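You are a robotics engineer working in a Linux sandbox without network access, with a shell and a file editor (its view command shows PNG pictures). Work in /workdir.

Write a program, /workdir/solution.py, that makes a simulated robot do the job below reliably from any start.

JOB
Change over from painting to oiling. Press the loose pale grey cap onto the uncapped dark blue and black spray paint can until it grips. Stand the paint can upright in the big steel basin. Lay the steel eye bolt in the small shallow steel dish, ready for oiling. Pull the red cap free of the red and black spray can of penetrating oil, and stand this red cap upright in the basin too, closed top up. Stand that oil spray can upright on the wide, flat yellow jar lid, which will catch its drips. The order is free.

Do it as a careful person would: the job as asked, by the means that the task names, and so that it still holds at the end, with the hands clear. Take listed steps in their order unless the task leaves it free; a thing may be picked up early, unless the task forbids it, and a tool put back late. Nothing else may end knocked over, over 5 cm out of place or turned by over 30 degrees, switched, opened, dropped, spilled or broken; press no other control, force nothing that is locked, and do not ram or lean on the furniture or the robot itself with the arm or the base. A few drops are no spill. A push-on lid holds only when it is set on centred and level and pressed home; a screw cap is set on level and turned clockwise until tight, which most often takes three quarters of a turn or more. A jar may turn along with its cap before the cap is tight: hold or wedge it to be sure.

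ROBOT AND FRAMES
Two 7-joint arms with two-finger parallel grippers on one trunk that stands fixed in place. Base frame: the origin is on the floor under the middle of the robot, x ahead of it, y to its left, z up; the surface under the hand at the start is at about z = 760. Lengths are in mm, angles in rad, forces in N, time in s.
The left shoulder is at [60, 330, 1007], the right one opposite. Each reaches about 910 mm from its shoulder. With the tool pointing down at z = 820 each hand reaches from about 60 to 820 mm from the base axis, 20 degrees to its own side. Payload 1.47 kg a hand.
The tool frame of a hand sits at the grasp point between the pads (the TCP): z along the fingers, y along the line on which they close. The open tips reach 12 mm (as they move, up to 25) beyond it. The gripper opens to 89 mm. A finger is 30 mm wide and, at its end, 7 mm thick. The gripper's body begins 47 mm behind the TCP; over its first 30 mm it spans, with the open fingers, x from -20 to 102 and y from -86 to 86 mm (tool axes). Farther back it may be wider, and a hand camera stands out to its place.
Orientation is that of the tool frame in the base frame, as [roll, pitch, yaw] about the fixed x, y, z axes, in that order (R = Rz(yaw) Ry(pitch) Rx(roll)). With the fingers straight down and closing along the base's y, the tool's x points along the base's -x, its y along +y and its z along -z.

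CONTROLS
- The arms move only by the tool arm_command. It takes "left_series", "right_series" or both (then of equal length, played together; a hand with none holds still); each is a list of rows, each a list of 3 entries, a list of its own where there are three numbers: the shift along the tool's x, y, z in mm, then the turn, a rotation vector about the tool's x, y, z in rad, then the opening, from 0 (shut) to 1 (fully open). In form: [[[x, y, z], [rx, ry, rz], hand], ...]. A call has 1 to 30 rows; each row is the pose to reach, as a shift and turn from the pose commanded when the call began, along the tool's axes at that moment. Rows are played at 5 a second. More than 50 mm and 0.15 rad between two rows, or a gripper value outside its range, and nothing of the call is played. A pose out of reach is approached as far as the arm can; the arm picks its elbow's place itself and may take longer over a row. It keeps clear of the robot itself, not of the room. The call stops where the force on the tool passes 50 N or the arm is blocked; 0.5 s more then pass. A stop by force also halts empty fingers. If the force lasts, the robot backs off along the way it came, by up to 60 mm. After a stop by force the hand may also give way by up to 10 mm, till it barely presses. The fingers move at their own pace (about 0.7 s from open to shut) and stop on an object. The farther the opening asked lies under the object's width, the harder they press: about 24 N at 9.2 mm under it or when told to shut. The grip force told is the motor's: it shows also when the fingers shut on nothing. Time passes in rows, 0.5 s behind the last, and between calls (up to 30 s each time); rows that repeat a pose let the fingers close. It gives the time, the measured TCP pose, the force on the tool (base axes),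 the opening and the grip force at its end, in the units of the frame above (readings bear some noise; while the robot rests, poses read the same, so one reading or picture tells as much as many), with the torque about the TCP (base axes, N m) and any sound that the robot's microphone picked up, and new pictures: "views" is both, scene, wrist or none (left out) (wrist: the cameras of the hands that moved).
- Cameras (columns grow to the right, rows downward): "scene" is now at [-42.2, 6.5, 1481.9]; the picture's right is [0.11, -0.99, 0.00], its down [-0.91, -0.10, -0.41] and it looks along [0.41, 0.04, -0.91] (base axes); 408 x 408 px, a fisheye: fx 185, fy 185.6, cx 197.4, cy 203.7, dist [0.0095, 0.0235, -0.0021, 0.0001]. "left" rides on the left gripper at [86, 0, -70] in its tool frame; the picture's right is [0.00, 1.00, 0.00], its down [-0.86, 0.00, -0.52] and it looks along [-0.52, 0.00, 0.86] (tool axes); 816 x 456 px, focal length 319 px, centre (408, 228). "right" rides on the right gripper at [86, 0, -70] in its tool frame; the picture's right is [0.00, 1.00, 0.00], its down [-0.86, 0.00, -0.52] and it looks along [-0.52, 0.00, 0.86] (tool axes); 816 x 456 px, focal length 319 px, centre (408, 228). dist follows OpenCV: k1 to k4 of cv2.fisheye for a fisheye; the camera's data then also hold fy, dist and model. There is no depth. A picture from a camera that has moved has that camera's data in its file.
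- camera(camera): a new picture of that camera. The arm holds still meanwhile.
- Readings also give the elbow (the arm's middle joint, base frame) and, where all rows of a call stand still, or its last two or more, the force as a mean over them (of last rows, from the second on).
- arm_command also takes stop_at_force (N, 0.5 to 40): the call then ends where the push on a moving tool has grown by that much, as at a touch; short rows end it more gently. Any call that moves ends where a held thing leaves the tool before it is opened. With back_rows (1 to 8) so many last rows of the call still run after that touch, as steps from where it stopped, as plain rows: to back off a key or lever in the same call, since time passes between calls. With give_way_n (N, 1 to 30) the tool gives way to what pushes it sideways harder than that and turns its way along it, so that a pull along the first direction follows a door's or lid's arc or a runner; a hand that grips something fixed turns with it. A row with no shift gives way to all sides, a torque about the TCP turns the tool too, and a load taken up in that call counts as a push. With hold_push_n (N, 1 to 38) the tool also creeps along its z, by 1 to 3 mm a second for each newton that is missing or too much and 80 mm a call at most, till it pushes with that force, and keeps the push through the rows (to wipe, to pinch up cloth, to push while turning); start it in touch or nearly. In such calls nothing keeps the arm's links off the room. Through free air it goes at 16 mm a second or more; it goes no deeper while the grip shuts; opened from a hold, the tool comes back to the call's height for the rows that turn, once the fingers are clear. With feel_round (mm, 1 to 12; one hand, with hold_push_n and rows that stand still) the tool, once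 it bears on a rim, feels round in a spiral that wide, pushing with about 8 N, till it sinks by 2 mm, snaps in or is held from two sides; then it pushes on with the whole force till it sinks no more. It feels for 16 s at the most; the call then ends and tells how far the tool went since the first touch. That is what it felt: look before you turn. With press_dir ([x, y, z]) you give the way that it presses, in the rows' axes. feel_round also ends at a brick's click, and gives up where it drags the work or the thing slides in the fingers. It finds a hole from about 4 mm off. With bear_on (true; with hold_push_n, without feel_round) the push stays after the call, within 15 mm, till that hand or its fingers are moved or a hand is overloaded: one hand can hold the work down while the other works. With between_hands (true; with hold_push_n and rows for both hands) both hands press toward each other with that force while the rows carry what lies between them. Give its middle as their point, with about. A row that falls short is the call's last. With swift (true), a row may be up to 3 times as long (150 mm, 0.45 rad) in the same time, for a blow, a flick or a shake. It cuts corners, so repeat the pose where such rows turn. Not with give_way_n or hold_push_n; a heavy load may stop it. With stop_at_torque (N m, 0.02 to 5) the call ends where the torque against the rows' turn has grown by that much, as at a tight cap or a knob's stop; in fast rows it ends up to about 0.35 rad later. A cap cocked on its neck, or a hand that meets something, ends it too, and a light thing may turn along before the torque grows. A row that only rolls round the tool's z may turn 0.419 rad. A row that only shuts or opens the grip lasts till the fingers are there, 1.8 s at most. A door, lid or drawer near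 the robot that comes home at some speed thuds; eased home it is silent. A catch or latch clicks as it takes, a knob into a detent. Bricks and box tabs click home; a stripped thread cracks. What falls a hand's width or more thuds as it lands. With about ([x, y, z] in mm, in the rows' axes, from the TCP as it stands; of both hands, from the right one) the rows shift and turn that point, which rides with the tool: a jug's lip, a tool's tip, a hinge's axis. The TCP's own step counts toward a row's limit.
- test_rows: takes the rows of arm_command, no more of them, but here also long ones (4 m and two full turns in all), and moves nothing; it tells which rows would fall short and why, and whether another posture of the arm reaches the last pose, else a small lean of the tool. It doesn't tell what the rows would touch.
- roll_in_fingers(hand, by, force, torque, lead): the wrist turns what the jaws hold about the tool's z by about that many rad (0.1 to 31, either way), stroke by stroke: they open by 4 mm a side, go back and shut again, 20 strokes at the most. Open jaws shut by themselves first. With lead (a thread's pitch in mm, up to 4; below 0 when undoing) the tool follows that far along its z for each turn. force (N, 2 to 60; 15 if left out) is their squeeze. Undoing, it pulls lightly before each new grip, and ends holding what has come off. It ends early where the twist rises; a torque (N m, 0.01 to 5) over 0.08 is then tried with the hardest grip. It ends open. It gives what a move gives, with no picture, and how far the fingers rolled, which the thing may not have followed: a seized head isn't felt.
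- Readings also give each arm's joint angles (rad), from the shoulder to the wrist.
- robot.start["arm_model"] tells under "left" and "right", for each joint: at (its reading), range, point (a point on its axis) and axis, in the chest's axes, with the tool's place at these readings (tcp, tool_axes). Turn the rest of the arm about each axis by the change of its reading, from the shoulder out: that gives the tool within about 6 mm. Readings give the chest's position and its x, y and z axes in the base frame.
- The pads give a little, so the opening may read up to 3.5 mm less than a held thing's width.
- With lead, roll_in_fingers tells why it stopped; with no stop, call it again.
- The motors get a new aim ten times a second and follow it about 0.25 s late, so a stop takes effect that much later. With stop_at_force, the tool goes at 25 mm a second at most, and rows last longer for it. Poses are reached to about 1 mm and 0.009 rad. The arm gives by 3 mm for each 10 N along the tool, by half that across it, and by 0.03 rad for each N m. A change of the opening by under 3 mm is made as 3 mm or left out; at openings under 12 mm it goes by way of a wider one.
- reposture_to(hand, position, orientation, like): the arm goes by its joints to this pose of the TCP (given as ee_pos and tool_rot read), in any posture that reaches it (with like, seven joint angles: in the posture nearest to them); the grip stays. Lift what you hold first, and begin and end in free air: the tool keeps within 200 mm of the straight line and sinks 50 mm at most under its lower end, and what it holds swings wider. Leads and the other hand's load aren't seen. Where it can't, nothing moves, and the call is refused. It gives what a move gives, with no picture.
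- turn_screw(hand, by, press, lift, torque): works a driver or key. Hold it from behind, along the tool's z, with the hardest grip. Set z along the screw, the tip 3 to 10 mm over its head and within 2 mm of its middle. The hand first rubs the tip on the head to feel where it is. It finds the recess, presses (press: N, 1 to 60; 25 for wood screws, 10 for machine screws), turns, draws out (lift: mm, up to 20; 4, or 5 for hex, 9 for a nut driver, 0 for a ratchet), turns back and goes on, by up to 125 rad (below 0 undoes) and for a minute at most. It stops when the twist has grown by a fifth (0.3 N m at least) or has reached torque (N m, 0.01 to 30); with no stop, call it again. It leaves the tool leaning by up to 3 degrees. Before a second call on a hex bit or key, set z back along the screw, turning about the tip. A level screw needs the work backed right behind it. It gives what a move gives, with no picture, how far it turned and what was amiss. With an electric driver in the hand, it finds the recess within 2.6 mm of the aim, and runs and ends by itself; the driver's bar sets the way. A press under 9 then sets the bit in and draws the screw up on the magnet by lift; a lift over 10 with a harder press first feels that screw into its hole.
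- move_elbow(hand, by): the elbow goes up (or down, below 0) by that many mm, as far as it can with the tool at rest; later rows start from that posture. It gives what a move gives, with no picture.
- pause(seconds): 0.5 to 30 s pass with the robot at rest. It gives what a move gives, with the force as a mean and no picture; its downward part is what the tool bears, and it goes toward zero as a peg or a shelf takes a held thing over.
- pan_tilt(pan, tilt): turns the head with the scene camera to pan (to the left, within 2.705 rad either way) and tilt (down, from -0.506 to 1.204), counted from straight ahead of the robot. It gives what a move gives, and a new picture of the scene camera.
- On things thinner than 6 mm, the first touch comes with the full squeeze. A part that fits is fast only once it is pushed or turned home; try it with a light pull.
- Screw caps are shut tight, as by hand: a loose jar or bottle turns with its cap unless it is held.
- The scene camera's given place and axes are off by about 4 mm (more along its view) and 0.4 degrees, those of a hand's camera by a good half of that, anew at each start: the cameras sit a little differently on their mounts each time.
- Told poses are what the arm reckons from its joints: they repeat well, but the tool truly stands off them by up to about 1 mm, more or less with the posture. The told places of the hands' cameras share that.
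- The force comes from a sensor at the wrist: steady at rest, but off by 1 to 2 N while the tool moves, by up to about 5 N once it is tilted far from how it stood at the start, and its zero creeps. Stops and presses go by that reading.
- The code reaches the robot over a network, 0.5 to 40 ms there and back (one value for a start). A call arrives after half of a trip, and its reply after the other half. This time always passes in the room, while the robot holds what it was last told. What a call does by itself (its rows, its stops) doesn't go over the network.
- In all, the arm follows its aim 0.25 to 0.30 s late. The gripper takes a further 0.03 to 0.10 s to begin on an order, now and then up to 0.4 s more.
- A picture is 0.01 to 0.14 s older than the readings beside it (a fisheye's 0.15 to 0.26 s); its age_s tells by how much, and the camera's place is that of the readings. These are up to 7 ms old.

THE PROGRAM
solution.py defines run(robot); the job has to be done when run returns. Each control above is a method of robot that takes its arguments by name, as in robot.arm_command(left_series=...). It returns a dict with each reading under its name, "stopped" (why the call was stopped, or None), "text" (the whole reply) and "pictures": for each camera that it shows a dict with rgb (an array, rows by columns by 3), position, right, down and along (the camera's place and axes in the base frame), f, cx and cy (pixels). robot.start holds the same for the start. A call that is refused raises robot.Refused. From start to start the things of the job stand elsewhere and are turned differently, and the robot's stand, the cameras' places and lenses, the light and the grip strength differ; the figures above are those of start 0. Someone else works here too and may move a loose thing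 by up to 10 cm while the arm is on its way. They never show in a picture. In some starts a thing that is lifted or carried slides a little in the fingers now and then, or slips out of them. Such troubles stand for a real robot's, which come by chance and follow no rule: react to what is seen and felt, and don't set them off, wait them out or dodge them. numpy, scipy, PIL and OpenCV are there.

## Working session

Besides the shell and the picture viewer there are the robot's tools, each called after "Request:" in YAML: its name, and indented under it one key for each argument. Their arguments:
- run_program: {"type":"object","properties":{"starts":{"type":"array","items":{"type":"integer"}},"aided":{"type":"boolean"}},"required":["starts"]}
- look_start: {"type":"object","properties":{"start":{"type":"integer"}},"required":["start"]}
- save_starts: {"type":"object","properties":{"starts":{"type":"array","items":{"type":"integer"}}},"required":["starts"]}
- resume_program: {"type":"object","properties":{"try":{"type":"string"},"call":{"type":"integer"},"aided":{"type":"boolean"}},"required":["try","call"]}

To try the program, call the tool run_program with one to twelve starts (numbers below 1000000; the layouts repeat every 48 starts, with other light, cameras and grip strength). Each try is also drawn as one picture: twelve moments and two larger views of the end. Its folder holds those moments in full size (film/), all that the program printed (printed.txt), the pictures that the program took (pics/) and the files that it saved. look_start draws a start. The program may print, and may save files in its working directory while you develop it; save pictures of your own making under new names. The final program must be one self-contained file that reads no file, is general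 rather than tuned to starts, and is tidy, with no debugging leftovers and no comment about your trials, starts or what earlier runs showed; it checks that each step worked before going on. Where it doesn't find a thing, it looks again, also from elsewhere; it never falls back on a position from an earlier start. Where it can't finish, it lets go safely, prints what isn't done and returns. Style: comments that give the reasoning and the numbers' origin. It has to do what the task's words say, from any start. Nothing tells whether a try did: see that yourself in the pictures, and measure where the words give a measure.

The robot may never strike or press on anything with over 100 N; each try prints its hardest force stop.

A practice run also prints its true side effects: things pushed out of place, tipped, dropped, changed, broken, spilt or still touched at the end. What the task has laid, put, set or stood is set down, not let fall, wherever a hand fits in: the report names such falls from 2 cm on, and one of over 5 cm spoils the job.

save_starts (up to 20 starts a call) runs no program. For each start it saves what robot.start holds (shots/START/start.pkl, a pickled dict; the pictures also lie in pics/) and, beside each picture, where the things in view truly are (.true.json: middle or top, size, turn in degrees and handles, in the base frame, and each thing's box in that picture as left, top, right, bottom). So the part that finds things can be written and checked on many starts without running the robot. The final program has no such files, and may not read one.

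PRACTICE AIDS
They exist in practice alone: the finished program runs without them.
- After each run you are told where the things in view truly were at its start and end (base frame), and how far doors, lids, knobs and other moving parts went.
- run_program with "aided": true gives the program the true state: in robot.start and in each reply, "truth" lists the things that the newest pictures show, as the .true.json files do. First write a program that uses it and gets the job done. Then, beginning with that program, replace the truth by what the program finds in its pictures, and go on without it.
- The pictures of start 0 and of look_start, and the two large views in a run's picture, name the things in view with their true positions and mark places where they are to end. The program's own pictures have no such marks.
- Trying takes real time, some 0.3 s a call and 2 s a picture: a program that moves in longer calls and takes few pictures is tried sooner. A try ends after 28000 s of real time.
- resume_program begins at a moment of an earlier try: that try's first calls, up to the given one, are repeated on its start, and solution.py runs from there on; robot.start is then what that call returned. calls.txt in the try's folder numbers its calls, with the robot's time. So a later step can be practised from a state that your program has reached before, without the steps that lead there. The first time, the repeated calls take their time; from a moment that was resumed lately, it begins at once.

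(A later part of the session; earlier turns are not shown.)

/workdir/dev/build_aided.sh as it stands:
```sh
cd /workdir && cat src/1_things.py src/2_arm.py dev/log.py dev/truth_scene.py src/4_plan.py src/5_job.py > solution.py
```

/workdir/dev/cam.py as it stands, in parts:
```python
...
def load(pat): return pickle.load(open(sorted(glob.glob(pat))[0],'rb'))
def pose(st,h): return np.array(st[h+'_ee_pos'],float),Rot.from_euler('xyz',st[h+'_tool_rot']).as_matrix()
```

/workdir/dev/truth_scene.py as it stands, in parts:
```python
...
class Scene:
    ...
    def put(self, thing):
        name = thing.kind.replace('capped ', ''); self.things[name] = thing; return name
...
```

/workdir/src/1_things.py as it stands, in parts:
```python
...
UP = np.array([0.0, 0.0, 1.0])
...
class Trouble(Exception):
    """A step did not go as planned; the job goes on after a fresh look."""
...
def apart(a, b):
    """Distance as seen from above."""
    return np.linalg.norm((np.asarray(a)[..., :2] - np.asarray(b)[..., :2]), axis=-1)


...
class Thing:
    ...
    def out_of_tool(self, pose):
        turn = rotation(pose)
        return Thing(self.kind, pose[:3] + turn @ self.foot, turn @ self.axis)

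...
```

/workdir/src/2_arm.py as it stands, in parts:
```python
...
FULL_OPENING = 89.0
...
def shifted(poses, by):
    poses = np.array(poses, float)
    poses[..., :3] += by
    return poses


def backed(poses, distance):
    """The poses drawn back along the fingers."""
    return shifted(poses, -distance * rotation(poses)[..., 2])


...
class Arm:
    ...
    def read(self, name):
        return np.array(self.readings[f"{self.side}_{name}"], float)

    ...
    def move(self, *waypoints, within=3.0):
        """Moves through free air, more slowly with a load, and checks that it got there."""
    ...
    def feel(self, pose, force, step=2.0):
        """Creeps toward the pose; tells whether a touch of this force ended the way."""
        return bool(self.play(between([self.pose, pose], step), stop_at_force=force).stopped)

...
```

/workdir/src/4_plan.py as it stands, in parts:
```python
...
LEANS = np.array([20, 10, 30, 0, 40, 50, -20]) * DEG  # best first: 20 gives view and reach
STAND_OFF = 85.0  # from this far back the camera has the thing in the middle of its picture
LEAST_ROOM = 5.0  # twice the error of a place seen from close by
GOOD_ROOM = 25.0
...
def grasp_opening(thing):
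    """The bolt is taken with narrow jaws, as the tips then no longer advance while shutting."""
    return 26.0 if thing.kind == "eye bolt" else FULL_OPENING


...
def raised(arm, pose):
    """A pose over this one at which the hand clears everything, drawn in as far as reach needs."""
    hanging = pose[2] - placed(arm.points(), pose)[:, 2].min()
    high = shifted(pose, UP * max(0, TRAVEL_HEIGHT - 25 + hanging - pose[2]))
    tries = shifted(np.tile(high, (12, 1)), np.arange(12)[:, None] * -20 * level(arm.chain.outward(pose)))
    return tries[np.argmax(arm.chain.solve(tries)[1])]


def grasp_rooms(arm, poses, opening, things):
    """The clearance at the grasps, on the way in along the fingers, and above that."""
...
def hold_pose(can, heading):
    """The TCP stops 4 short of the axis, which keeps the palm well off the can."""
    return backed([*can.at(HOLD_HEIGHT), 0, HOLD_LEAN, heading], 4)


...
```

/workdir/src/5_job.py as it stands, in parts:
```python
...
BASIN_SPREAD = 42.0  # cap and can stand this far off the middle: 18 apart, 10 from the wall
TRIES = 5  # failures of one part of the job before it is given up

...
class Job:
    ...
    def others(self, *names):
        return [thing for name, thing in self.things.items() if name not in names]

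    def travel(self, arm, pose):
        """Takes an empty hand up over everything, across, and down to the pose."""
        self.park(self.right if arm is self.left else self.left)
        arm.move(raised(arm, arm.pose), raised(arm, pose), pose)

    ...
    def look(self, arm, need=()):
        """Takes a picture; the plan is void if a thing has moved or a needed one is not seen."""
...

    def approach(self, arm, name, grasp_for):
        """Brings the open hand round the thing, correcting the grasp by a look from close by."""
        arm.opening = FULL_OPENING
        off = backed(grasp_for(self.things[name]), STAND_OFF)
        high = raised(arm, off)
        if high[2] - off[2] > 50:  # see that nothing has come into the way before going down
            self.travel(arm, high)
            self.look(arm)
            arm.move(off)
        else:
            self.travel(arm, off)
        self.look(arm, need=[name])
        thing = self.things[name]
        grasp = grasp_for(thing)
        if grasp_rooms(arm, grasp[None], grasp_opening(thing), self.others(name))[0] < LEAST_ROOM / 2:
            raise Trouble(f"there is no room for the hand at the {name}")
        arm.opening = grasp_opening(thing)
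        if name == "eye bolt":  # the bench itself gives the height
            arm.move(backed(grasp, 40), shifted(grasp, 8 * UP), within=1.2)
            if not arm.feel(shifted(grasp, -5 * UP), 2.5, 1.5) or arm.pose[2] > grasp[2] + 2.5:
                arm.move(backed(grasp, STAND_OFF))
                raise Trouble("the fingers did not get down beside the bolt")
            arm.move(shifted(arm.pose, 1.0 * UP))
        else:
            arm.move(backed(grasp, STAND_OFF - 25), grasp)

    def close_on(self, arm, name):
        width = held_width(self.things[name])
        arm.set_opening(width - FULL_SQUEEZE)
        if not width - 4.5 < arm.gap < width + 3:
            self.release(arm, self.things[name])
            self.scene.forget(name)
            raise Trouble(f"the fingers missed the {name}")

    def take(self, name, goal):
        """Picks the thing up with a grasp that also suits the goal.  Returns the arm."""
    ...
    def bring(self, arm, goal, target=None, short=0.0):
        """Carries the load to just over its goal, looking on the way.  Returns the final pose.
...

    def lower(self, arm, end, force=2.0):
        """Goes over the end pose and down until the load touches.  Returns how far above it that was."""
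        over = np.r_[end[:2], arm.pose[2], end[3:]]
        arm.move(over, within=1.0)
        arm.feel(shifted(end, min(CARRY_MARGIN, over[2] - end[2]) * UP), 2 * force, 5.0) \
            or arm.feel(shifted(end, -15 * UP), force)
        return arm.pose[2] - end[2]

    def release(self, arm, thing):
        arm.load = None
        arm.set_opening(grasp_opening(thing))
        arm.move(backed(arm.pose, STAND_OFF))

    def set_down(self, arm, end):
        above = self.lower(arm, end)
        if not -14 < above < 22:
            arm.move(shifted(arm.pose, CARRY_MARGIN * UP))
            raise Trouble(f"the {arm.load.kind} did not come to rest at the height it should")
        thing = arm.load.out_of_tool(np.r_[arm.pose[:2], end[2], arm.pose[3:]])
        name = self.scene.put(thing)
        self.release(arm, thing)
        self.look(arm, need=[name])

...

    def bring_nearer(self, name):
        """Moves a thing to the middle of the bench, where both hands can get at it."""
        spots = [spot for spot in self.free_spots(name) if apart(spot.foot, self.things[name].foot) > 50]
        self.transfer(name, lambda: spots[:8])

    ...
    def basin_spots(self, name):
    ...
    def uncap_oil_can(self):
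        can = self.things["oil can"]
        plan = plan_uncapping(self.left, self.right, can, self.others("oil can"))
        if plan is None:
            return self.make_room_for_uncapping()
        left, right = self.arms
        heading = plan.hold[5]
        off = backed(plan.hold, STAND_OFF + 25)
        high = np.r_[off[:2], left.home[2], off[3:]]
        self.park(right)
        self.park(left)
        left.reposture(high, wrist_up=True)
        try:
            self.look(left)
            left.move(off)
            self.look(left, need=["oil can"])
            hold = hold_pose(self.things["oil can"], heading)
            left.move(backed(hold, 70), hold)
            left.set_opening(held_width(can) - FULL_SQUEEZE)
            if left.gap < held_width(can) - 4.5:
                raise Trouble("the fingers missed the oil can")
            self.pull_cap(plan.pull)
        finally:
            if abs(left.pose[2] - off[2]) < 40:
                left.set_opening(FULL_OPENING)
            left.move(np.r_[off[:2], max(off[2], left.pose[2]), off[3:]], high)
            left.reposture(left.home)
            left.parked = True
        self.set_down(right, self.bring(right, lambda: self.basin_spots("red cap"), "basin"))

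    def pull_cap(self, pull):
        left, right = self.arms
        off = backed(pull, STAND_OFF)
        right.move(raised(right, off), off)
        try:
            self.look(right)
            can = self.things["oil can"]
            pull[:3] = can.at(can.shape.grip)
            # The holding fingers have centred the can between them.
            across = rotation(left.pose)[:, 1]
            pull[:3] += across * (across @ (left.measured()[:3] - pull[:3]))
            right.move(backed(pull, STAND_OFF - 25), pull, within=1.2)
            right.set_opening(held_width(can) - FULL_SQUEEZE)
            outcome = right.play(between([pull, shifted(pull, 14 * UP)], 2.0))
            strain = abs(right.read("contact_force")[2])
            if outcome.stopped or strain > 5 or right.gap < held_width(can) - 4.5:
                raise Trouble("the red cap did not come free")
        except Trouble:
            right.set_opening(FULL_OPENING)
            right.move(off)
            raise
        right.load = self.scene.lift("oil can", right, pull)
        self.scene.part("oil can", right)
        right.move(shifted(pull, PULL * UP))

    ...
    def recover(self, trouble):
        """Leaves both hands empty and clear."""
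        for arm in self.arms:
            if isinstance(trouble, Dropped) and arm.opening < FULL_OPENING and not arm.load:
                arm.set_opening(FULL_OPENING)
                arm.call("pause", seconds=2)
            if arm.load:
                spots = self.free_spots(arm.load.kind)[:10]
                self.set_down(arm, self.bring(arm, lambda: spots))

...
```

```bash
cd /workdir && python - <<'E'
p='src/4_plan.py'; s=open(p).read()
s=s.replace('''STAND_OFF = 85.0  # from this far back the camera has the thing in the middle of its picture
''','''STAND_OFF = 95.0  # from this far back the camera has the thing in the middle of its picture
CLOSE_BY = 60.0  # from this far back the tips are still clear of a can's nozzle
''')
open(p,'w').write(s)
p='src/5_job.py'; s=open(p).read()
a=s.index("    def approach(self"); b=s.index("    def close_on(")
s=s[:a]+'''    def approach(self, arm, name, grasp_for):
        """Brings the open hand round the thing, correcting the grasp by looks from ever closer."""
        arm.opening = FULL_OPENING
        off = backed(grasp_for(self.things[name]), STAND_OFF)
        high = raised(arm, off)
        self.travel(arm, high)
        if high[2] - off[2] > 50:  # see that nothing has come into the way before going down
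            self.look(arm)
        for distance in STAND_OFF, CLOSE_BY:
            arm.move(backed(grasp_for(self.things[name]), distance))
            self.look(arm, need=[name])
        thing = self.things[name]
        grasp = grasp_for(thing)
        if grasp_rooms(arm, grasp[None], grasp_opening(thing), self.others(name))[0] < LEAST_ROOM / 2:
            raise Trouble(f"there is no room for the hand at the {name}")
        arm.opening = grasp_opening(thing)
        arm.move(backed(grasp, CLOSE_BY - 8), within=1.2)
        if name == "eye bolt":  # the bench itself gives the height
            arm.feel(shifted(grasp, 8 * UP), TOUCH, 5.0) or arm.feel(shifted(grasp, -5 * UP), TOUCH / 2)
            arrived = arm.pose[2] < grasp[2] + 2.5
            arm.move(shifted(arm.pose, 1.0 * UP))
        else:
            arrived = not arm.feel(grasp, TOUCH, 5.0)
        if not arrived:
            arm.move(backed(grasp, STAND_OFF))
            raise Trouble(f"the fingers met something on their way round the {name}")

'''+s[b:]
s=s.replace('''TRIES = 5 ''','''TOUCH = 4.0  # N; the force reads up to 2 N off while the hand moves
TRIES = 5 ''')
s=s.replace('''    def lower(self, arm, end, force=2.0):''','''    def lower(self, arm, end):''')
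s=s.replace('''* UP), 2 * force, 5.0) \\
            or arm.feel(shifted(end, -15 * UP), force)''','''* UP), TOUCH, 5.0) \\
            or arm.feel(shifted(end, -15 * UP), TOUCH / 2)''')
a=s.index("    def set_down(self"); b=s.index("    def bring_nearer(")
s=s[:a]+'''    def set_down(self, arm, goal, target=None):
        """Carries the load to its goal and lets go once it is seen and felt to stand there."""
        for _ in range(3):
            end = self.bring(arm, goal, target)
            over = np.r_[end[:2], arm.pose[2], end[3:]]
            place = target and self.things[target].foot
            above = self.lower(arm, end)
            self.scene.look(arm)
            stayed = not target or (target in self.things and apart(self.things[target].foot, place) < 8)
            if stayed and -8 < above < 12:
                thing = arm.load.out_of_tool(np.r_[arm.pose[:2], end[2], arm.pose[3:]])
                name = self.scene.put(thing)
                self.release(arm, thing)
                return self.look(arm, need=[name])
            arm.move(over)
        raise Trouble(f"the {arm.load.kind} did not come to rest as it should")

    def transfer(self, name, goal, target=None):
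        self.set_down(self.take(name, goal), goal, target)

'''+s[b:]
s=s.replace('''self.set_down(right, self.bring(right, lambda: self.basin_spots("red cap"), "basin"))''','''self.set_down(right, lambda: self.basin_spots("red cap"), "basin")''')
s=s.replace('''self.set_down(arm, self.bring(arm, lambda: spots))''','''self.set_down(arm, lambda: spots)''')
s=s.replace('''            left.move(off)
            self.look(left, need=["oil can"])
            hold = hold_pose(self.things["oil can"], heading)
            left.move(backed(hold, 70), hold)
''','''            for distance in STAND_OFF + 25, CLOSE_BY + 5:
                left.move(backed(hold_pose(self.things["oil can"], heading), distance))
                self.look(left, need=["oil can"])
            hold = hold_pose(self.things["oil can"], heading)
            left.move(backed(hold, CLOSE_BY - 5), hold)
''')
s=s.replace('''            right.move(backed(pull, STAND_OFF - 25), pull, within=1.2)
''','''            right.move(backed(pull, CLOSE_BY - 8), within=1.2)
            if right.feel(pull, TOUCH, 5.0):
                raise Trouble("the fingers met something on their way round the red cap")
''')
open(p,'w').write(s)
E
sh dev/build_aided.sh
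```

```text
(no output)
```

Request:
run_program:
  starts: [2]
  aided: true

```text
start 2: the program ran to its end; ended at 205 s after 147 calls; force stops 0; side effects: none; picture: runs/013_start2/film.png
truly, at the start (base frame, mm): spray can middle [683.0, -12.0, 849.0], turned -43.0 degrees; steel basin middle [570.0, -230.0, 797.0], turned -90.0 degrees; eye bolt middle [484.0, 108.0, 764.0], turned -155.0 degrees; steel parts dish middle [508.0, 377.0, 781.0], turned -124.0 degrees; penetrating oil can middle [716.0, 97.0, 841.0], turned -113.0 degrees; lid middle [716.0, 97.0, 913.0], turned -113.0 degrees; yellow jar lid middle [680.0, 350.0, 768.0], turned -90.0 degrees; lid middle [500.0, 0.0, 786.0], turned -90.0 degrees
truly, at the end (base frame, mm): spray can middle [529.0, -232.0, 853.0], turned -56.0 degrees; steel basin middle [570.0, -230.0, 797.0], turned -90.0 degrees; eye bolt middle [507.0, 378.0, 778.0], turned -165.0 degrees; steel parts dish middle [508.0, 377.0, 781.0], turned -124.0 degrees; penetrating oil can middle [680.0, 348.0, 857.0], turned -65.0 degrees; lid middle [612.0, -229.0, 787.0], turned -165.0 degrees; yellow jar lid middle [680.0, 350.0, 768.0], turned -90.0 degrees; lid middle [529.0, -232.0, 937.0], turned -102.0 degrees
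truly, parts that move: top middle drawer unit drawer slides from 0 (shut) to 455 (open) mm: 0 at the start, 0 to 0 on the way, 0 at the end; green motor shaft turns from 0 (shut) to 360 (open) degrees: -0 at the start, -0 to -0 on the way, -0 at the end; second middle drawer unit drawer slides from 0 (shut) to 455 (open) mm: 0 at the start, 0 to 0 on the way, 0 at the end; blue pliers handle turns from 0 (shut) to 32 (open) degrees: 0 at the start, 0 to 0 on the way, 0 at the end; red pliers handle turns from 0 (shut) to 32 (open) degrees: -0 at the start, -0 to -0 on the way, -0 at the end
Next: pull the red cap off the oil can
Next: stand the oil can on the yellow lid
Next: press the grey cap onto the paint can
   press 1.1991342838884975 [-3.2  0.8 14.8] [ 1.1 -2.1 -8.8] True 19.9
Next: stand the paint can in the basin
Next: lay the eye bolt in the dish
The job is done.
```

Request:
run_program:
  starts: [4,7,8,12,18,20,32,38,40,41]
  aided: true

```text
start 4: the program ran to its end; ended at 225 s after 165 calls; force stops 0; side effects: none; picture: runs/014_start4/film.png
truly, at the start (base frame, mm): spray can middle [827.0, 92.0, 849.0], turned -1.0 degrees; steel basin middle [570.0, -280.0, 797.0], turned -90.0 degrees; eye bolt middle [484.0, 205.0, 764.0], turned -96.0 degrees; steel parts dish middle [539.0, 508.0, 781.0], turned 15.0 degrees; penetrating oil can middle [688.0, 8.0, 841.0], turned -144.0 degrees; lid middle [688.0, 8.0, 913.0], turned -144.0 degrees; yellow jar lid middle [680.0, 300.0, 768.0], turned -90.0 degrees; lid middle [500.0, -50.0, 786.0], turned -90.0 degrees
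truly, at the end (base frame, mm): spray can middle [527.0, -280.0, 853.0], turned -31.0 degrees; steel basin middle [570.0, -280.0, 797.0], turned -90.0 degrees; eye bolt middle [539.0, 508.0, 778.0], turned 15.0 degrees; steel parts dish middle [539.0, 508.0, 781.0], turned 15.0 degrees; penetrating oil can middle [680.0, 300.0, 857.0], turned -126.0 degrees; lid middle [611.0, -280.0, 787.0], turned 120.0 degrees; yellow jar lid middle [680.0, 300.0, 768.0], turned -90.0 degrees; lid middle [527.0, -280.0, 937.0], turned -89.0 degrees
truly, parts that move: top middle drawer unit drawer slides from 0 (shut) to 455 (open) mm: 0 at the start, 0 to 0 on the way, 0 at the end; green motor shaft turns from 0 (shut) to 360 (open) degrees: -0 at the start, -0 to -0 on the way, -0 at the end; second middle drawer unit drawer slides from 0 (shut) to 455 (open) mm: 0 at the start, 0 to 0 on the way, 0 at the end; blue pliers handle turns from 0 (shut) to 32 (open) degrees: 0 at the start, 0 to 0 on the way, 0 at the end; red pliers handle turns from 0 (shut) to 32 (open) degrees: -0 at the start, -0 to -0 on the way, -0 at the end; third middle drawer unit drawer slides from 0 (shut) to 455 (open) mm: 0 at the start, 0 to 0 on the way, 0 at the end; top left drawer unit drawer slides from 0 (shut) to 455 (open) mm: 0 at the start, 0 to 0 on the way, 0 at the end; parts case lid turns from 0 (shut) to 115 (open) degrees: -0 at the start, -0 to -0 on the way, -0 at the end
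Next: pull the red cap off the oil can
Next: stand the oil can on the yellow lid
Next: press the grey cap onto the paint can
   press 1.3000293747247724 [ 0.1 -0.1  0.7] [ 0.8 -0.8 -1.3] True 27.9
Next: stand the paint can in the basin
Next: stand the paint can in the basin
Next: lay the eye bolt in the dish
The job is done.

start 7: the program ran to its end; ended at 234 s after 165 calls; force stops 0; side effects: none; picture: runs/014_start7/film.png
truly, at the start (base frame, mm): spray can middle [789.0, -145.0, 849.0], turned -100.0 degrees; steel basin middle [620.0, -330.0, 797.0], turned -90.0 degrees; eye bolt middle [513.0, 119.0, 764.0], turned 101.0 degrees; steel parts dish middle [519.0, 352.0, 781.0], turned -113.0 degrees; penetrating oil can middle [750.0, 57.0, 841.0], turned 30.0 degrees; lid middle [750.0, 57.0, 913.0], turned 30.0 degrees; yellow jar lid middle [730.0, 250.0, 768.0], turned -90.0 degrees; lid middle [550.0, -100.0, 786.0], turned -90.0 degrees
truly, at the end (base frame, mm): spray can middle [576.0, -330.0, 853.0], turned -117.0 degrees; steel basin middle [620.0, -330.0, 797.0], turned -90.0 degrees; eye bolt middle [519.0, 352.0, 778.0], turned -180.0 degrees; steel parts dish middle [519.0, 352.0, 781.0], turned -113.0 degrees; penetrating oil can middle [730.0, 249.0, 857.0], turned 30.0 degrees; lid middle [662.0, -330.0, 787.0], turned -24.0 degrees; yellow jar lid middle [730.0, 250.0, 768.0], turned -90.0 degrees; lid middle [576.0, -330.0, 937.0], turned -122.0 degrees
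truly, parts that move: top middle drawer unit drawer slides from 0 (shut) to 455 (open) mm: 0 at the start, 0 to 0 on the way, 0 at the end; green motor shaft turns from 0 (shut) to 360 (open) degrees: -0 at the start, -0 to -0 on the way, -0 at the end; second middle drawer unit drawer slides from 0 (shut) to 455 (open) mm: 0 at the start, 0 to 0 on the way, 0 at the end; blue pliers handle turns from 0 (shut) to 32 (open) degrees: 0 at the start, 0 to 0 on the way, 0 at the end; red pliers handle turns from 0 (shut) to 32 (open) degrees: -0 at the start, -0 to -0 on the way, -0 at the end; third middle drawer unit drawer slides from 0 (shut) to 455 (open) mm: 0 at the start, 0 to 0 on the way, 0 at the end; parts case latch turns from 0 (shut) to 90 (open) degrees: -0 at the start, -0 to -0 on the way, -0 at the end; top left drawer unit drawer slides from 0 (shut) to 455 (open) mm: 0 at the start, 0 to 0 on the way, 0 at the end
Next: pull the red cap off the oil can
Next: stand the oil can on the yellow lid
Next: press the grey cap onto the paint can
   press 1.400390246957386 [ 0.8 -0.7  0.2] [ 0.3 -0.2 -2.3] True 21.6
Next: stand the paint can in the basin
Next: lay the eye bolt in the dish
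  the fingers missed the eye bolt
Next: lay the eye bolt in the dish
The job is done.

start 8: the program ran to its end; ended at 241 s after 167 calls; force stops 0; side effects: none; picture: runs/014_start8/film.png
truly, at the start (base frame, mm): spray can middle [708.0, -111.0, 849.0], turned 12.0 degrees; steel basin middle [570.0, -280.0, 797.0], turned -90.0 degrees; eye bolt middle [611.0, 39.0, 764.0], turned 179.0 degrees; steel parts dish middle [551.0, 542.0, 781.0], turned 95.0 degrees; penetrating oil can middle [755.0, 124.0, 841.0], turned 7.0 degrees; lid middle [755.0, 124.0, 913.0], turned 7.0 degrees; yellow jar lid middle [680.0, 300.0, 768.0], turned -90.0 degrees; lid middle [500.0, -50.0, 786.0], turned -90.0 degrees
truly, at the end (base frame, mm): spray can middle [604.0, -259.0, 853.0], turned 12.0 degrees; steel basin middle [570.0, -280.0, 797.0], turned -90.0 degrees; eye bolt middle [552.0, 542.0, 778.0], turned -165.0 degrees; steel parts dish middle [551.0, 542.0, 781.0], turned 95.0 degrees; penetrating oil can middle [681.0, 301.0, 857.0], turned 23.0 degrees; lid middle [534.0, -302.0, 787.0], turned -37.0 degrees; yellow jar lid middle [680.0, 300.0, 768.0], turned -90.0 degrees; lid middle [604.0, -259.0, 937.0], turned -90.0 degrees
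truly, parts that move: green motor shaft turns from 0 (shut) to 360 (open) degrees: -0 at the start, -0 to -0 on the way, -0 at the end; top middle drawer unit drawer slides from 0 (shut) to 455 (open) mm: 0 at the start, 0 to 0 on the way, 0 at the end; second middle drawer unit drawer slides from 0 (shut) to 455 (open) mm: 0 at the start, 0 to 0 on the way, 0 at the end; blue pliers handle turns from 0 (shut) to 32 (open) degrees: 0 at the start, 0 to 0 on the way, 0 at the end; red pliers handle turns from 0 (shut) to 32 (open) degrees: -0 at the start, -0 to -0 on the way, -0 at the end; third middle drawer unit drawer slides from 0 (shut) to 455 (open) mm: 0 at the start, 0 to 0 on the way, 0 at the end; parts case latch turns from 0 (shut) to 90 (open) degrees: -0 at the start, -0 to -0 on the way, -0 at the end; top left drawer unit drawer slides from 0 (shut) to 455 (open) mm: 0 at the start, 0 to 0 on the way, 0 at the end
Next: pull the red cap off the oil can
Next: pull the red cap off the oil can
Next: stand the oil can on the yellow lid
Next: press the grey cap onto the paint can
   press 1.4003143587352724 [ 0.4 -0.3  0.7] [ 1.1  0.9 -1.4] True 27.5
Next: stand the paint can in the basin
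Next: lay the eye bolt in the dish
The job is done.

start 12: the program ran to its end; ended at 356 s after 253 calls; force stops 0; side effects: none; picture: runs/014_start12/film.png
truly, at the start (base frame, mm): spray can middle [665.0, -9.0, 849.0], turned -15.0 degrees; steel basin middle [520.0, -280.0, 797.0], turned -90.0 degrees; eye bolt middle [512.0, 62.0, 764.0], turned 46.0 degrees; steel parts dish middle [412.0, 333.0, 781.0], turned -61.0 degrees; penetrating oil can middle [635.0, 109.0, 841.0], turned -171.0 degrees; lid middle [635.0, 109.0, 913.0], turned -171.0 degrees; yellow jar lid middle [630.0, 300.0, 768.0], turned -90.0 degrees; lid middle [450.0, -50.0, 786.0], turned -90.0 degrees
truly, at the end (base frame, mm): spray can middle [541.0, -243.0, 853.0], turned -31.0 degrees; steel basin middle [520.0, -280.0, 797.0], turned -90.0 degrees; eye bolt middle [412.0, 333.0, 778.0], turned 0.0 degrees; steel parts dish middle [412.0, 333.0, 781.0], turned -61.0 degrees; penetrating oil can middle [630.0, 300.0, 857.0], turned -157.0 degrees; lid middle [522.0, 28.0, 783.0], turned 145.0 degrees; yellow jar lid middle [630.0, 300.0, 768.0], turned -90.0 degrees; lid middle [541.0, -243.0, 937.0], turned -108.0 degrees; parts case latch middle [557.0, 766.0, 810.0], turned to -0.0 degrees (shut 0.0, open 90.0)
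truly, parts that move: parts case latch turns from 0 (shut) to 90 (open) degrees: -0 at the start, -0 to -0 on the way, -0 at the end; top middle drawer unit drawer slides from 0 (shut) to 455 (open) mm: 0 at the start, 0 to 0 on the way, 0 at the end; green motor shaft turns from 0 (shut) to 360 (open) degrees: -0 at the start, -0 to -0 on the way, -0 at the end; second middle drawer unit drawer slides from 0 (shut) to 455 (open) mm: 0 at the start, 0 to 0 on the way, 0 at the end; blue pliers handle turns from 0 (shut) to 32 (open) degrees: 0 at the start, 0 to 0 on the way, 0 at the end; red pliers handle turns from 0 (shut) to 32 (open) degrees: -0 at the start, -0 to -0 on the way, -0 at the end; third middle drawer unit drawer slides from 0 (shut) to 455 (open) mm: 0 at the start, 0 to 0 on the way, 0 at the end
Next: pull the red cap off the oil can
  the red cap did not come free
Next: press the grey cap onto the paint can
   press 1.7005110109867019 [-0.1 -0.3  0.1] [ 1.1  0.3 -1.2] True 23.0
Next: stand the paint can in the basin
Next: lay the eye bolt in the dish
Next: pull the red cap off the oil can
  there is no place for the red cap
      in hand red cap off by [-0.9  0.3 -2.9] tilt 1
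Next: stand the red cap in the basin
  the fingers missed the red cap
Next: stand the oil can on the yellow lid
Next: stand the red cap in the basin
  the fingers missed the red cap
Next: stand the red cap in the basin
  the fingers missed the red cap
Next: stand the red cap in the basin
  the fingers missed the red cap
Next: stand the red cap in the basin
  the fingers missed the red cap
Not done: stand the red cap in the basin

start 18: the program ran to its end; ended at 226 s after 168 calls; force stops 0; side effects: none; picture: runs/014_start18/film.png
truly, at the start (base frame, mm): spray can middle [665.0, 55.0, 849.0], turned 109.0 degrees; steel basin middle [620.0, -280.0, 797.0], turned -90.0 degrees; eye bolt middle [563.0, 45.0, 764.0], turned 138.0 degrees; steel parts dish middle [523.0, 504.0, 781.0], turned -148.0 degrees; penetrating oil can middle [846.0, 135.0, 841.0], turned 3.0 degrees; lid middle [846.0, 135.0, 913.0], turned 3.0 degrees; yellow jar lid middle [730.0, 300.0, 768.0], turned -90.0 degrees; lid middle [550.0, -50.0, 786.0], turned -90.0 degrees
truly, at the end (base frame, mm): spray can middle [579.0, -280.0, 853.0], turned 93.0 degrees; steel basin middle [620.0, -280.0, 797.0], turned -90.0 degrees; eye bolt middle [523.0, 505.0, 778.0], turned -165.0 degrees; steel parts dish middle [523.0, 504.0, 781.0], turned -148.0 degrees; penetrating oil can middle [731.0, 301.0, 857.0], turned 17.0 degrees; lid middle [662.0, -280.0, 787.0], turned -73.0 degrees; yellow jar lid middle [730.0, 300.0, 768.0], turned -90.0 degrees; lid middle [579.0, -280.0, 937.0], turned -106.0 degrees
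truly, parts that move: top middle drawer unit drawer slides from 0 (shut) to 455 (open) mm: 0 at the start, 0 to 0 on the way, 0 at the end; second middle drawer unit drawer slides from 0 (shut) to 455 (open) mm: 0 at the start, 0 to 0 on the way, 0 at the end; blue pliers handle turns from 0 (shut) to 32 (open) degrees: 0 at the start, 0 to 0 on the way, 0 at the end; red pliers handle turns from 0 (shut) to 32 (open) degrees: -0 at the start, -0 to -0 on the way, -0 at the end; third middle drawer unit drawer slides from 0 (shut) to 455 (open) mm: 0 at the start, 0 to 0 on the way, 0 at the end; top left drawer unit drawer slides from 0 (shut) to 455 (open) mm: 0 at the start, 0 to 0 on the way, 0 at the end; parts case lid turns from 0 (shut) to 115 (open) degrees: -0 at the start, -0 to -0 on the way, -0 at the end; second left drawer unit drawer slides from 0 (shut) to 455 (open) mm: 0 at the start, 0 to 0 on the way, 0 at the end
Next: pull the red cap off the oil can
Next: pull the red cap off the oil can
Next: stand the oil can on the yellow lid
Next: press the grey cap onto the paint can
   press 1.3009432747847995 [-1.4  0.1  0.1] [ 1.2  0.  -1.1] True 28.1
Next: stand the paint can in the basin
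Next: lay the eye bolt in the dish
The job is done.

start 20: the program ran to its end; ended at 260 s after 188 calls; force stops 0; side effects: none; picture: runs/014_start20/film.png
truly, at the start (base frame, mm): spray can middle [511.0, 98.0, 849.0], turned -113.0 degrees; steel basin middle [620.0, -230.0, 797.0], turned -90.0 degrees; eye bolt middle [531.0, 236.0, 764.0], turned -97.0 degrees; steel parts dish middle [572.0, 624.0, 781.0], turned -94.0 degrees; penetrating oil can middle [885.0, 163.0, 841.0], turned 22.0 degrees; lid middle [885.0, 163.0, 913.0], turned 22.0 degrees; yellow jar lid middle [730.0, 350.0, 768.0], turned -90.0 degrees; lid middle [550.0, 0.0, 786.0], turned -90.0 degrees
truly, at the end (base frame, mm): spray can middle [578.0, -230.0, 853.0], turned -142.0 degrees; steel basin middle [620.0, -230.0, 797.0], turned -90.0 degrees; eye bolt middle [573.0, 623.0, 778.0], turned -150.0 degrees; steel parts dish middle [572.0, 624.0, 781.0], turned -94.0 degrees; penetrating oil can middle [730.0, 351.0, 857.0], turned 12.0 degrees; lid middle [662.0, -230.0, 787.0], turned -98.0 degrees; yellow jar lid middle [730.0, 350.0, 768.0], turned -90.0 degrees; lid middle [578.0, -230.0, 937.0], turned -134.0 degrees
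truly, parts that move: top middle drawer unit drawer slides from 0 (shut) to 455 (open) mm: 0 at the start, 0 to 0 on the way, 0 at the end; green motor shaft turns from 0 (shut) to 360 (open) degrees: -0 at the start, -0 to -0 on the way, -0 at the end; blue pliers handle turns from 0 (shut) to 32 (open) degrees: 0 at the start, 0 to 0 on the way, 0 at the end; second middle drawer unit drawer slides from 0 (shut) to 455 (open) mm: 0 at the start, 0 to 0 on the way, 0 at the end; red pliers handle turns from 0 (shut) to 32 (open) degrees: -0 at the start, -0 to -0 on the way, -0 at the end; third middle drawer unit drawer slides from 0 (shut) to 455 (open) mm: 0 at the start, 0 to 0 on the way, 0 at the end; top left drawer unit drawer slides from 0 (shut) to 455 (open) mm: 0 at the start, 0 to 0 on the way, 0 at the end; parts case lid turns from 0 (shut) to 115 (open) degrees: -0 at the start, -0 to -0 on the way, -0 at the end
Next: pull the red cap off the oil can
Next: pull the red cap off the oil can
Next: stand the oil can on the yellow lid
Next: press the grey cap onto the paint can
   press 1.9013904077808093 [-0.7 -0.7  0.8] [ 0.9  1.6 -1.5] True 28.1
Next: stand the paint can in the basin
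Next: lay the eye bolt in the dish
  the fingers missed the eye bolt
Next: lay the eye bolt in the dish
The job is done.

start 32: the program ran to its end; ended at 236 s after 169 calls; force stops 0; side effects: none; picture: runs/014_start32/film.png
truly, at the start (base frame, mm): spray can middle [428.0, -170.0, 849.0], turned 17.0 degrees; steel basin middle [370.0, -380.0, 797.0], turned -90.0 degrees; eye bolt middle [226.0, 63.0, 764.0], turned -96.0 degrees; steel parts dish middle [299.0, 326.0, 781.0], turned 18.0 degrees; penetrating oil can middle [632.0, 24.0, 841.0], turned 69.0 degrees; lid middle [632.0, 24.0, 913.0], turned 69.0 degrees; yellow jar lid middle [480.0, 200.0, 768.0], turned -90.0 degrees; lid middle [300.0, -150.0, 786.0], turned -90.0 degrees; pry bar middle [508.0, -488.0, 767.0], turned -162.0 degrees; blue pliers middle [621.0, -378.0, 766.0], turned -159.0 degrees; red pliers middle [610.0, -430.0, 770.0], turned -179.0 degrees; blue pliers handle middle [636.0, -390.0, 766.0], turned to 0.0 degrees (shut 0.0, open 32.0); red pliers handle middle [618.0, -453.0, 773.0], turned to -0.0 degrees (shut 0.0, open 32.0); brown rag middle [667.0, -151.0, 774.0], its own corners [[600.0, -57.0, 761.0], [596.0, -208.0, 761.0], [714.0, -202.0, 761.0], [747.0, -135.0, 761.0]], 45% lying open; plastic jar middle [765.0, -383.0, 850.0], turned -90.0 degrees; small screwdriver middle [742.0, -202.0, 765.0], turned 64.0 degrees
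truly, at the end (base frame, mm): spray can middle [405.0, -359.0, 853.0], turned -14.0 degrees; steel basin middle [370.0, -380.0, 797.0], turned -90.0 degrees; eye bolt middle [299.0, 326.0, 778.0], turned 0.0 degrees; steel parts dish middle [299.0, 326.0, 781.0], turned 18.0 degrees; penetrating oil can middle [478.0, 199.0, 857.0], turned 81.0 degrees; lid middle [334.0, -401.0, 787.0], turned 15.0 degrees; yellow jar lid middle [480.0, 200.0, 768.0], turned -90.0 degrees; lid middle [405.0, -359.0, 937.0], turned -121.0 degrees; parts case latch middle [407.0, 666.0, 810.0], turned to -0.0 degrees (shut 0.0, open 90.0); pry bar middle [508.0, -488.0, 767.0], turned -162.0 degrees; parts case lid middle [444.0, 750.0, 825.0], turned to -0.0 degrees (shut 0.0, open 115.0); hex nut middle [483.0, 678.0, 767.0], turned -90.0 degrees; red pliers handle middle [618.0, -453.0, 773.0], turned to -0.0 degrees (shut 0.0, open 32.0); hex nut middle [514.0, 699.0, 767.0], turned -70.0 degrees; parts case middle [443.0, 748.0, 790.0], turned -24.0 degrees; red pliers middle [610.0, -430.0, 770.0], turned -179.0 degrees
truly, parts that move: blue pliers handle turns from 0 (shut) to 32 (open) degrees: 0 at the start, 0 to 0 on the way, 0 at the end; red pliers handle turns from 0 (shut) to 32 (open) degrees: -0 at the start, -0 to -0 on the way, -0 at the end; parts case latch turns from 0 (shut) to 90 (open) degrees: -0 at the start, -0 to -0 on the way, -0 at the end; parts case lid turns from 0 (shut) to 115 (open) degrees: -0 at the start, -0 to -0 on the way, -0 at the end; green motor shaft turns from 0 (shut) to 360 (open) degrees: -0 at the start, -0 to -0 on the way, -0 at the end; top middle drawer unit drawer slides from 0 (shut) to 455 (open) mm: 0 at the start,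 0 to 0 on the way, 0 at the end; second middle drawer unit drawer slides from 0 (shut) to 455 (open) mm: 0 at the start, 0 to 0 on the way, 0 at the end; second left drawer unit drawer slides from 0 (shut) to 455 (open) mm: 0 at the start, 0 to 0 on the way, 0 at the end
Next: pull the red cap off the oil can
Next: stand the oil can on the yellow lid
      in hand oil can off by [-1.  -0.3  2.6] tilt 0
Next: press the grey cap onto the paint can
   press 1.400253153671656 [-0.6 -0.3  0. ] [ 0.7  0.1 -1.1] True 27.7
Next: stand the paint can in the basin
Next: lay the eye bolt in the dish
  the eye bolt slipped from the fingers
Next: lay the eye bolt in the dish
The job is done.

start 38: the program ran to its end; ended at 253 s after 176 calls; force stops 0; side effects: none; picture: runs/014_start38/film.png
truly, at the start (base frame, mm): spray can middle [596.0, 133.0, 849.0], turned 21.0 degrees; steel basin middle [570.0, -280.0, 797.0], turned -90.0 degrees; eye bolt middle [728.0, 87.0, 764.0], turned 54.0 degrees; steel parts dish middle [578.0, 487.0, 781.0], turned -110.0 degrees; penetrating oil can middle [829.0, 124.0, 841.0], turned -16.0 degrees; lid middle [829.0, 124.0, 913.0], turned -16.0 degrees; yellow jar lid middle [680.0, 300.0, 768.0], turned -90.0 degrees; lid middle [500.0, -50.0, 786.0], turned -90.0 degrees
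truly, at the end (base frame, mm): spray can middle [528.0, -281.0, 853.0], turned -9.0 degrees; steel basin middle [570.0, -280.0, 797.0], turned -90.0 degrees; eye bolt middle [578.0, 486.0, 778.0], turned 22.0 degrees; steel parts dish middle [578.0, 487.0, 781.0], turned -110.0 degrees; penetrating oil can middle [680.0, 300.0, 857.0], turned -1.0 degrees; lid middle [613.0, -280.0, 787.0], turned -91.0 degrees; yellow jar lid middle [680.0, 300.0, 768.0], turned -90.0 degrees; lid middle [528.0, -281.0, 937.0], turned -105.0 degrees
truly, parts that move: top middle drawer unit drawer slides from 0 (shut) to 455 (open) mm: 0 at the start, 0 to 0 on the way, 0 at the end; parts case latch turns from 0 (shut) to 90 (open) degrees: -0 at the start, -0 to -0 on the way, -0 at the end; top left drawer unit drawer slides from 0 (shut) to 455 (open) mm: 0 at the start, 0 to 0 on the way, 0 at the end; second middle drawer unit drawer slides from 0 (shut) to 455 (open) mm: 0 at the start, 0 to 0 on the way, 0 at the end; blue pliers handle turns from 0 (shut) to 32 (open) degrees: 0 at the start, 0 to 0 on the way, 0 at the end; red pliers handle turns from 0 (shut) to 32 (open) degrees: -0 at the start, -0 to -0 on the way, -0 at the end; third middle drawer unit drawer slides from 0 (shut) to 455 (open) mm: 0 at the start, 0 to 0 on the way, 0 at the end; parts case lid turns from 0 (shut) to 115 (open) degrees: -0 at the start, -0 to -0 on the way, -0 at the end
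Next: pull the red cap off the oil can
Next: pull the red cap off the oil can
Next: stand the oil can on the yellow lid
Next: press the grey cap onto the paint can
   press 1.7055986841915 [ 1.3 -0.6 -0.3] [ 0.8 -0.3 -1.2] True 28.3
Next: stand the paint can in the basin
Next: lay the eye bolt in the dish
The job is done.

start 40: the program ran to its end; ended at 196 s after 144 calls; force stops 0; side effects: none; picture: runs/014_start40/film.png
truly, at the start (base frame, mm): spray can middle [479.0, -43.0, 849.0], turned -23.0 degrees; steel basin middle [370.0, -280.0, 797.0], turned -90.0 degrees; eye bolt middle [247.0, 153.0, 764.0], turned -153.0 degrees; steel parts dish middle [406.0, 140.0, 781.0], turned 96.0 degrees; penetrating oil can middle [644.0, 130.0, 841.0], turned 13.0 degrees; lid middle [644.0, 130.0, 913.0], turned 13.0 degrees; yellow jar lid middle [480.0, 300.0, 768.0], turned -90.0 degrees; lid middle [300.0, -50.0, 786.0], turned -90.0 degrees
truly, at the end (base frame, mm): spray can middle [334.0, -261.0, 853.0], turned -39.0 degrees; steel basin middle [370.0, -280.0, 797.0], turned -90.0 degrees; eye bolt middle [406.0, 139.0, 778.0], turned 150.0 degrees; steel parts dish middle [406.0, 140.0, 781.0], turned 96.0 degrees; penetrating oil can middle [480.0, 300.0, 857.0], turned 13.0 degrees; lid middle [405.0, -301.0, 787.0], turned -111.0 degrees; yellow jar lid middle [480.0, 300.0, 768.0], turned -90.0 degrees; lid middle [334.0, -261.0, 937.0], turned -105.0 degrees; pry bar middle [508.0, -388.0, 767.0], turned -162.0 degrees; parts case latch middle [407.0, 766.0, 810.0], turned to -0.0 degrees (shut 0.0, open 90.0); red pliers handle middle [618.0, -353.0, 773.0], turned to -0.0 degrees (shut 0.0, open 32.0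)
truly, parts that move: parts case latch turns from 0 (shut) to 90 (open) degrees: -0 at the start, -0 to -0 on the way, -0 at the end; red pliers handle turns from 0 (shut) to 32 (open) degrees: -0 at the start, -0 to -0 on the way, -0 at the end; blue pliers handle turns from 0 (shut) to 32 (open) degrees: 0 at the start, 0 to 0 on the way, 0 at the end; green motor shaft turns from 0 (shut) to 360 (open) degrees: -0 at the start, -0 to -0 on the way, -0 at the end; top middle drawer unit drawer slides from 0 (shut) to 455 (open) mm: 0 at the start, 0 to 0 on the way, 0 at the end; second middle drawer unit drawer slides from 0 (shut) to 455 (open) mm: 0 at the start, 0 to 0 on the way, 0 at the end
Next: pull the red cap off the oil can
Next: stand the oil can on the yellow lid
Next: press the grey cap onto the paint can
   press 1.5002185485519703 [ 0.3  0.  -0.1] [ 0.9  0.7 -1.1] True 28.1
Next: stand the paint can in the basin
Next: lay the eye bolt in the dish
The job is done.

start 41: the program ran to its end; ended at 272 s after 195 calls; force stops 0; side effects: jar/cap was pushed out of place; picture: runs/014_start41/film.png
truly, at the start (base frame, mm): spray can middle [594.0, 92.0, 849.0], turned -10.0 degrees; steel basin middle [520.0, -330.0, 797.0], turned -90.0 degrees; eye bolt middle [485.0, -8.0, 764.0], turned -153.0 degrees; steel parts dish middle [505.0, 506.0, 781.0], turned 153.0 degrees; penetrating oil can middle [770.0, 57.0, 841.0], turned 62.0 degrees; lid middle [770.0, 57.0, 913.0], turned 62.0 degrees; yellow jar lid middle [630.0, 250.0, 768.0], turned -90.0 degrees; lid middle [450.0, -100.0, 786.0], turned -90.0 degrees
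truly, at the end (base frame, mm): spray can middle [555.0, -311.0, 853.0], turned -53.0 degrees; steel basin middle [520.0, -330.0, 797.0], turned -90.0 degrees; eye bolt middle [504.0, 506.0, 778.0], turned -156.0 degrees; steel parts dish middle [505.0, 506.0, 781.0], turned 153.0 degrees; penetrating oil can middle [699.0, 305.0, 857.0], turned 93.0 degrees; lid middle [485.0, -351.0, 787.0], turned -12.0 degrees; yellow jar lid middle [699.0, 306.0, 768.0], turned -94.0 degrees; lid middle [555.0, -311.0, 937.0], turned -118.0 degrees; parts case latch middle [557.0, 716.0, 810.0], turned to -0.0 degrees (shut 0.0, open 90.0)
truly, parts that move: parts case latch turns from 0 (shut) to 90 (open) degrees: -0 at the start, -0 to -0 on the way, -0 at the end; green motor shaft turns from 0 (shut) to 360 (open) degrees: -0 at the start, -0 to -0 on the way, -0 at the end; top middle drawer unit drawer slides from 0 (shut) to 455 (open) mm: 0 at the start, 0 to 0 on the way, 0 at the end; second middle drawer unit drawer slides from 0 (shut) to 455 (open) mm: 0 at the start, 0 to 0 on the way, 0 at the end; blue pliers handle turns from 0 (shut) to 32 (open) degrees: 0 at the start, 0 to 0 on the way, 0 at the end; red pliers handle turns from 0 (shut) to 32 (open) degrees: -0 at the start, -0 to -0 on the way, -0 at the end; third middle drawer unit drawer slides from 0 (shut) to 455 (open) mm: 0 at the start, 0 to 0 on the way, 0 at the end; top left drawer unit drawer slides from 0 (shut) to 455 (open) mm: 0 at the start, 0 to 0 on the way, 0 at the end
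Next: pull the red cap off the oil can
Next: pull the red cap off the oil can
Next: stand the oil can on the yellow lid
      in hand oil can off by [-4.8  0.5 17.2] tilt 0
      MOVED yellow lid [630. 250. 760.] [699. 306. 760.] t 117.1 [array([630.1, 250.3, 915.8]), array([ 420., -520., 1140.])]
Next: press the grey cap onto the paint can
   press 1.5993978169956335 [-1.2  0.4  0.8] [ 0.1 -0.2 -1.3] True 28.0
Next: stand the paint can in the basin
Next: lay the eye bolt in the dish
  the eye bolt slipped from the fingers
Next: lay the eye bolt in the dish
The job is done.
```

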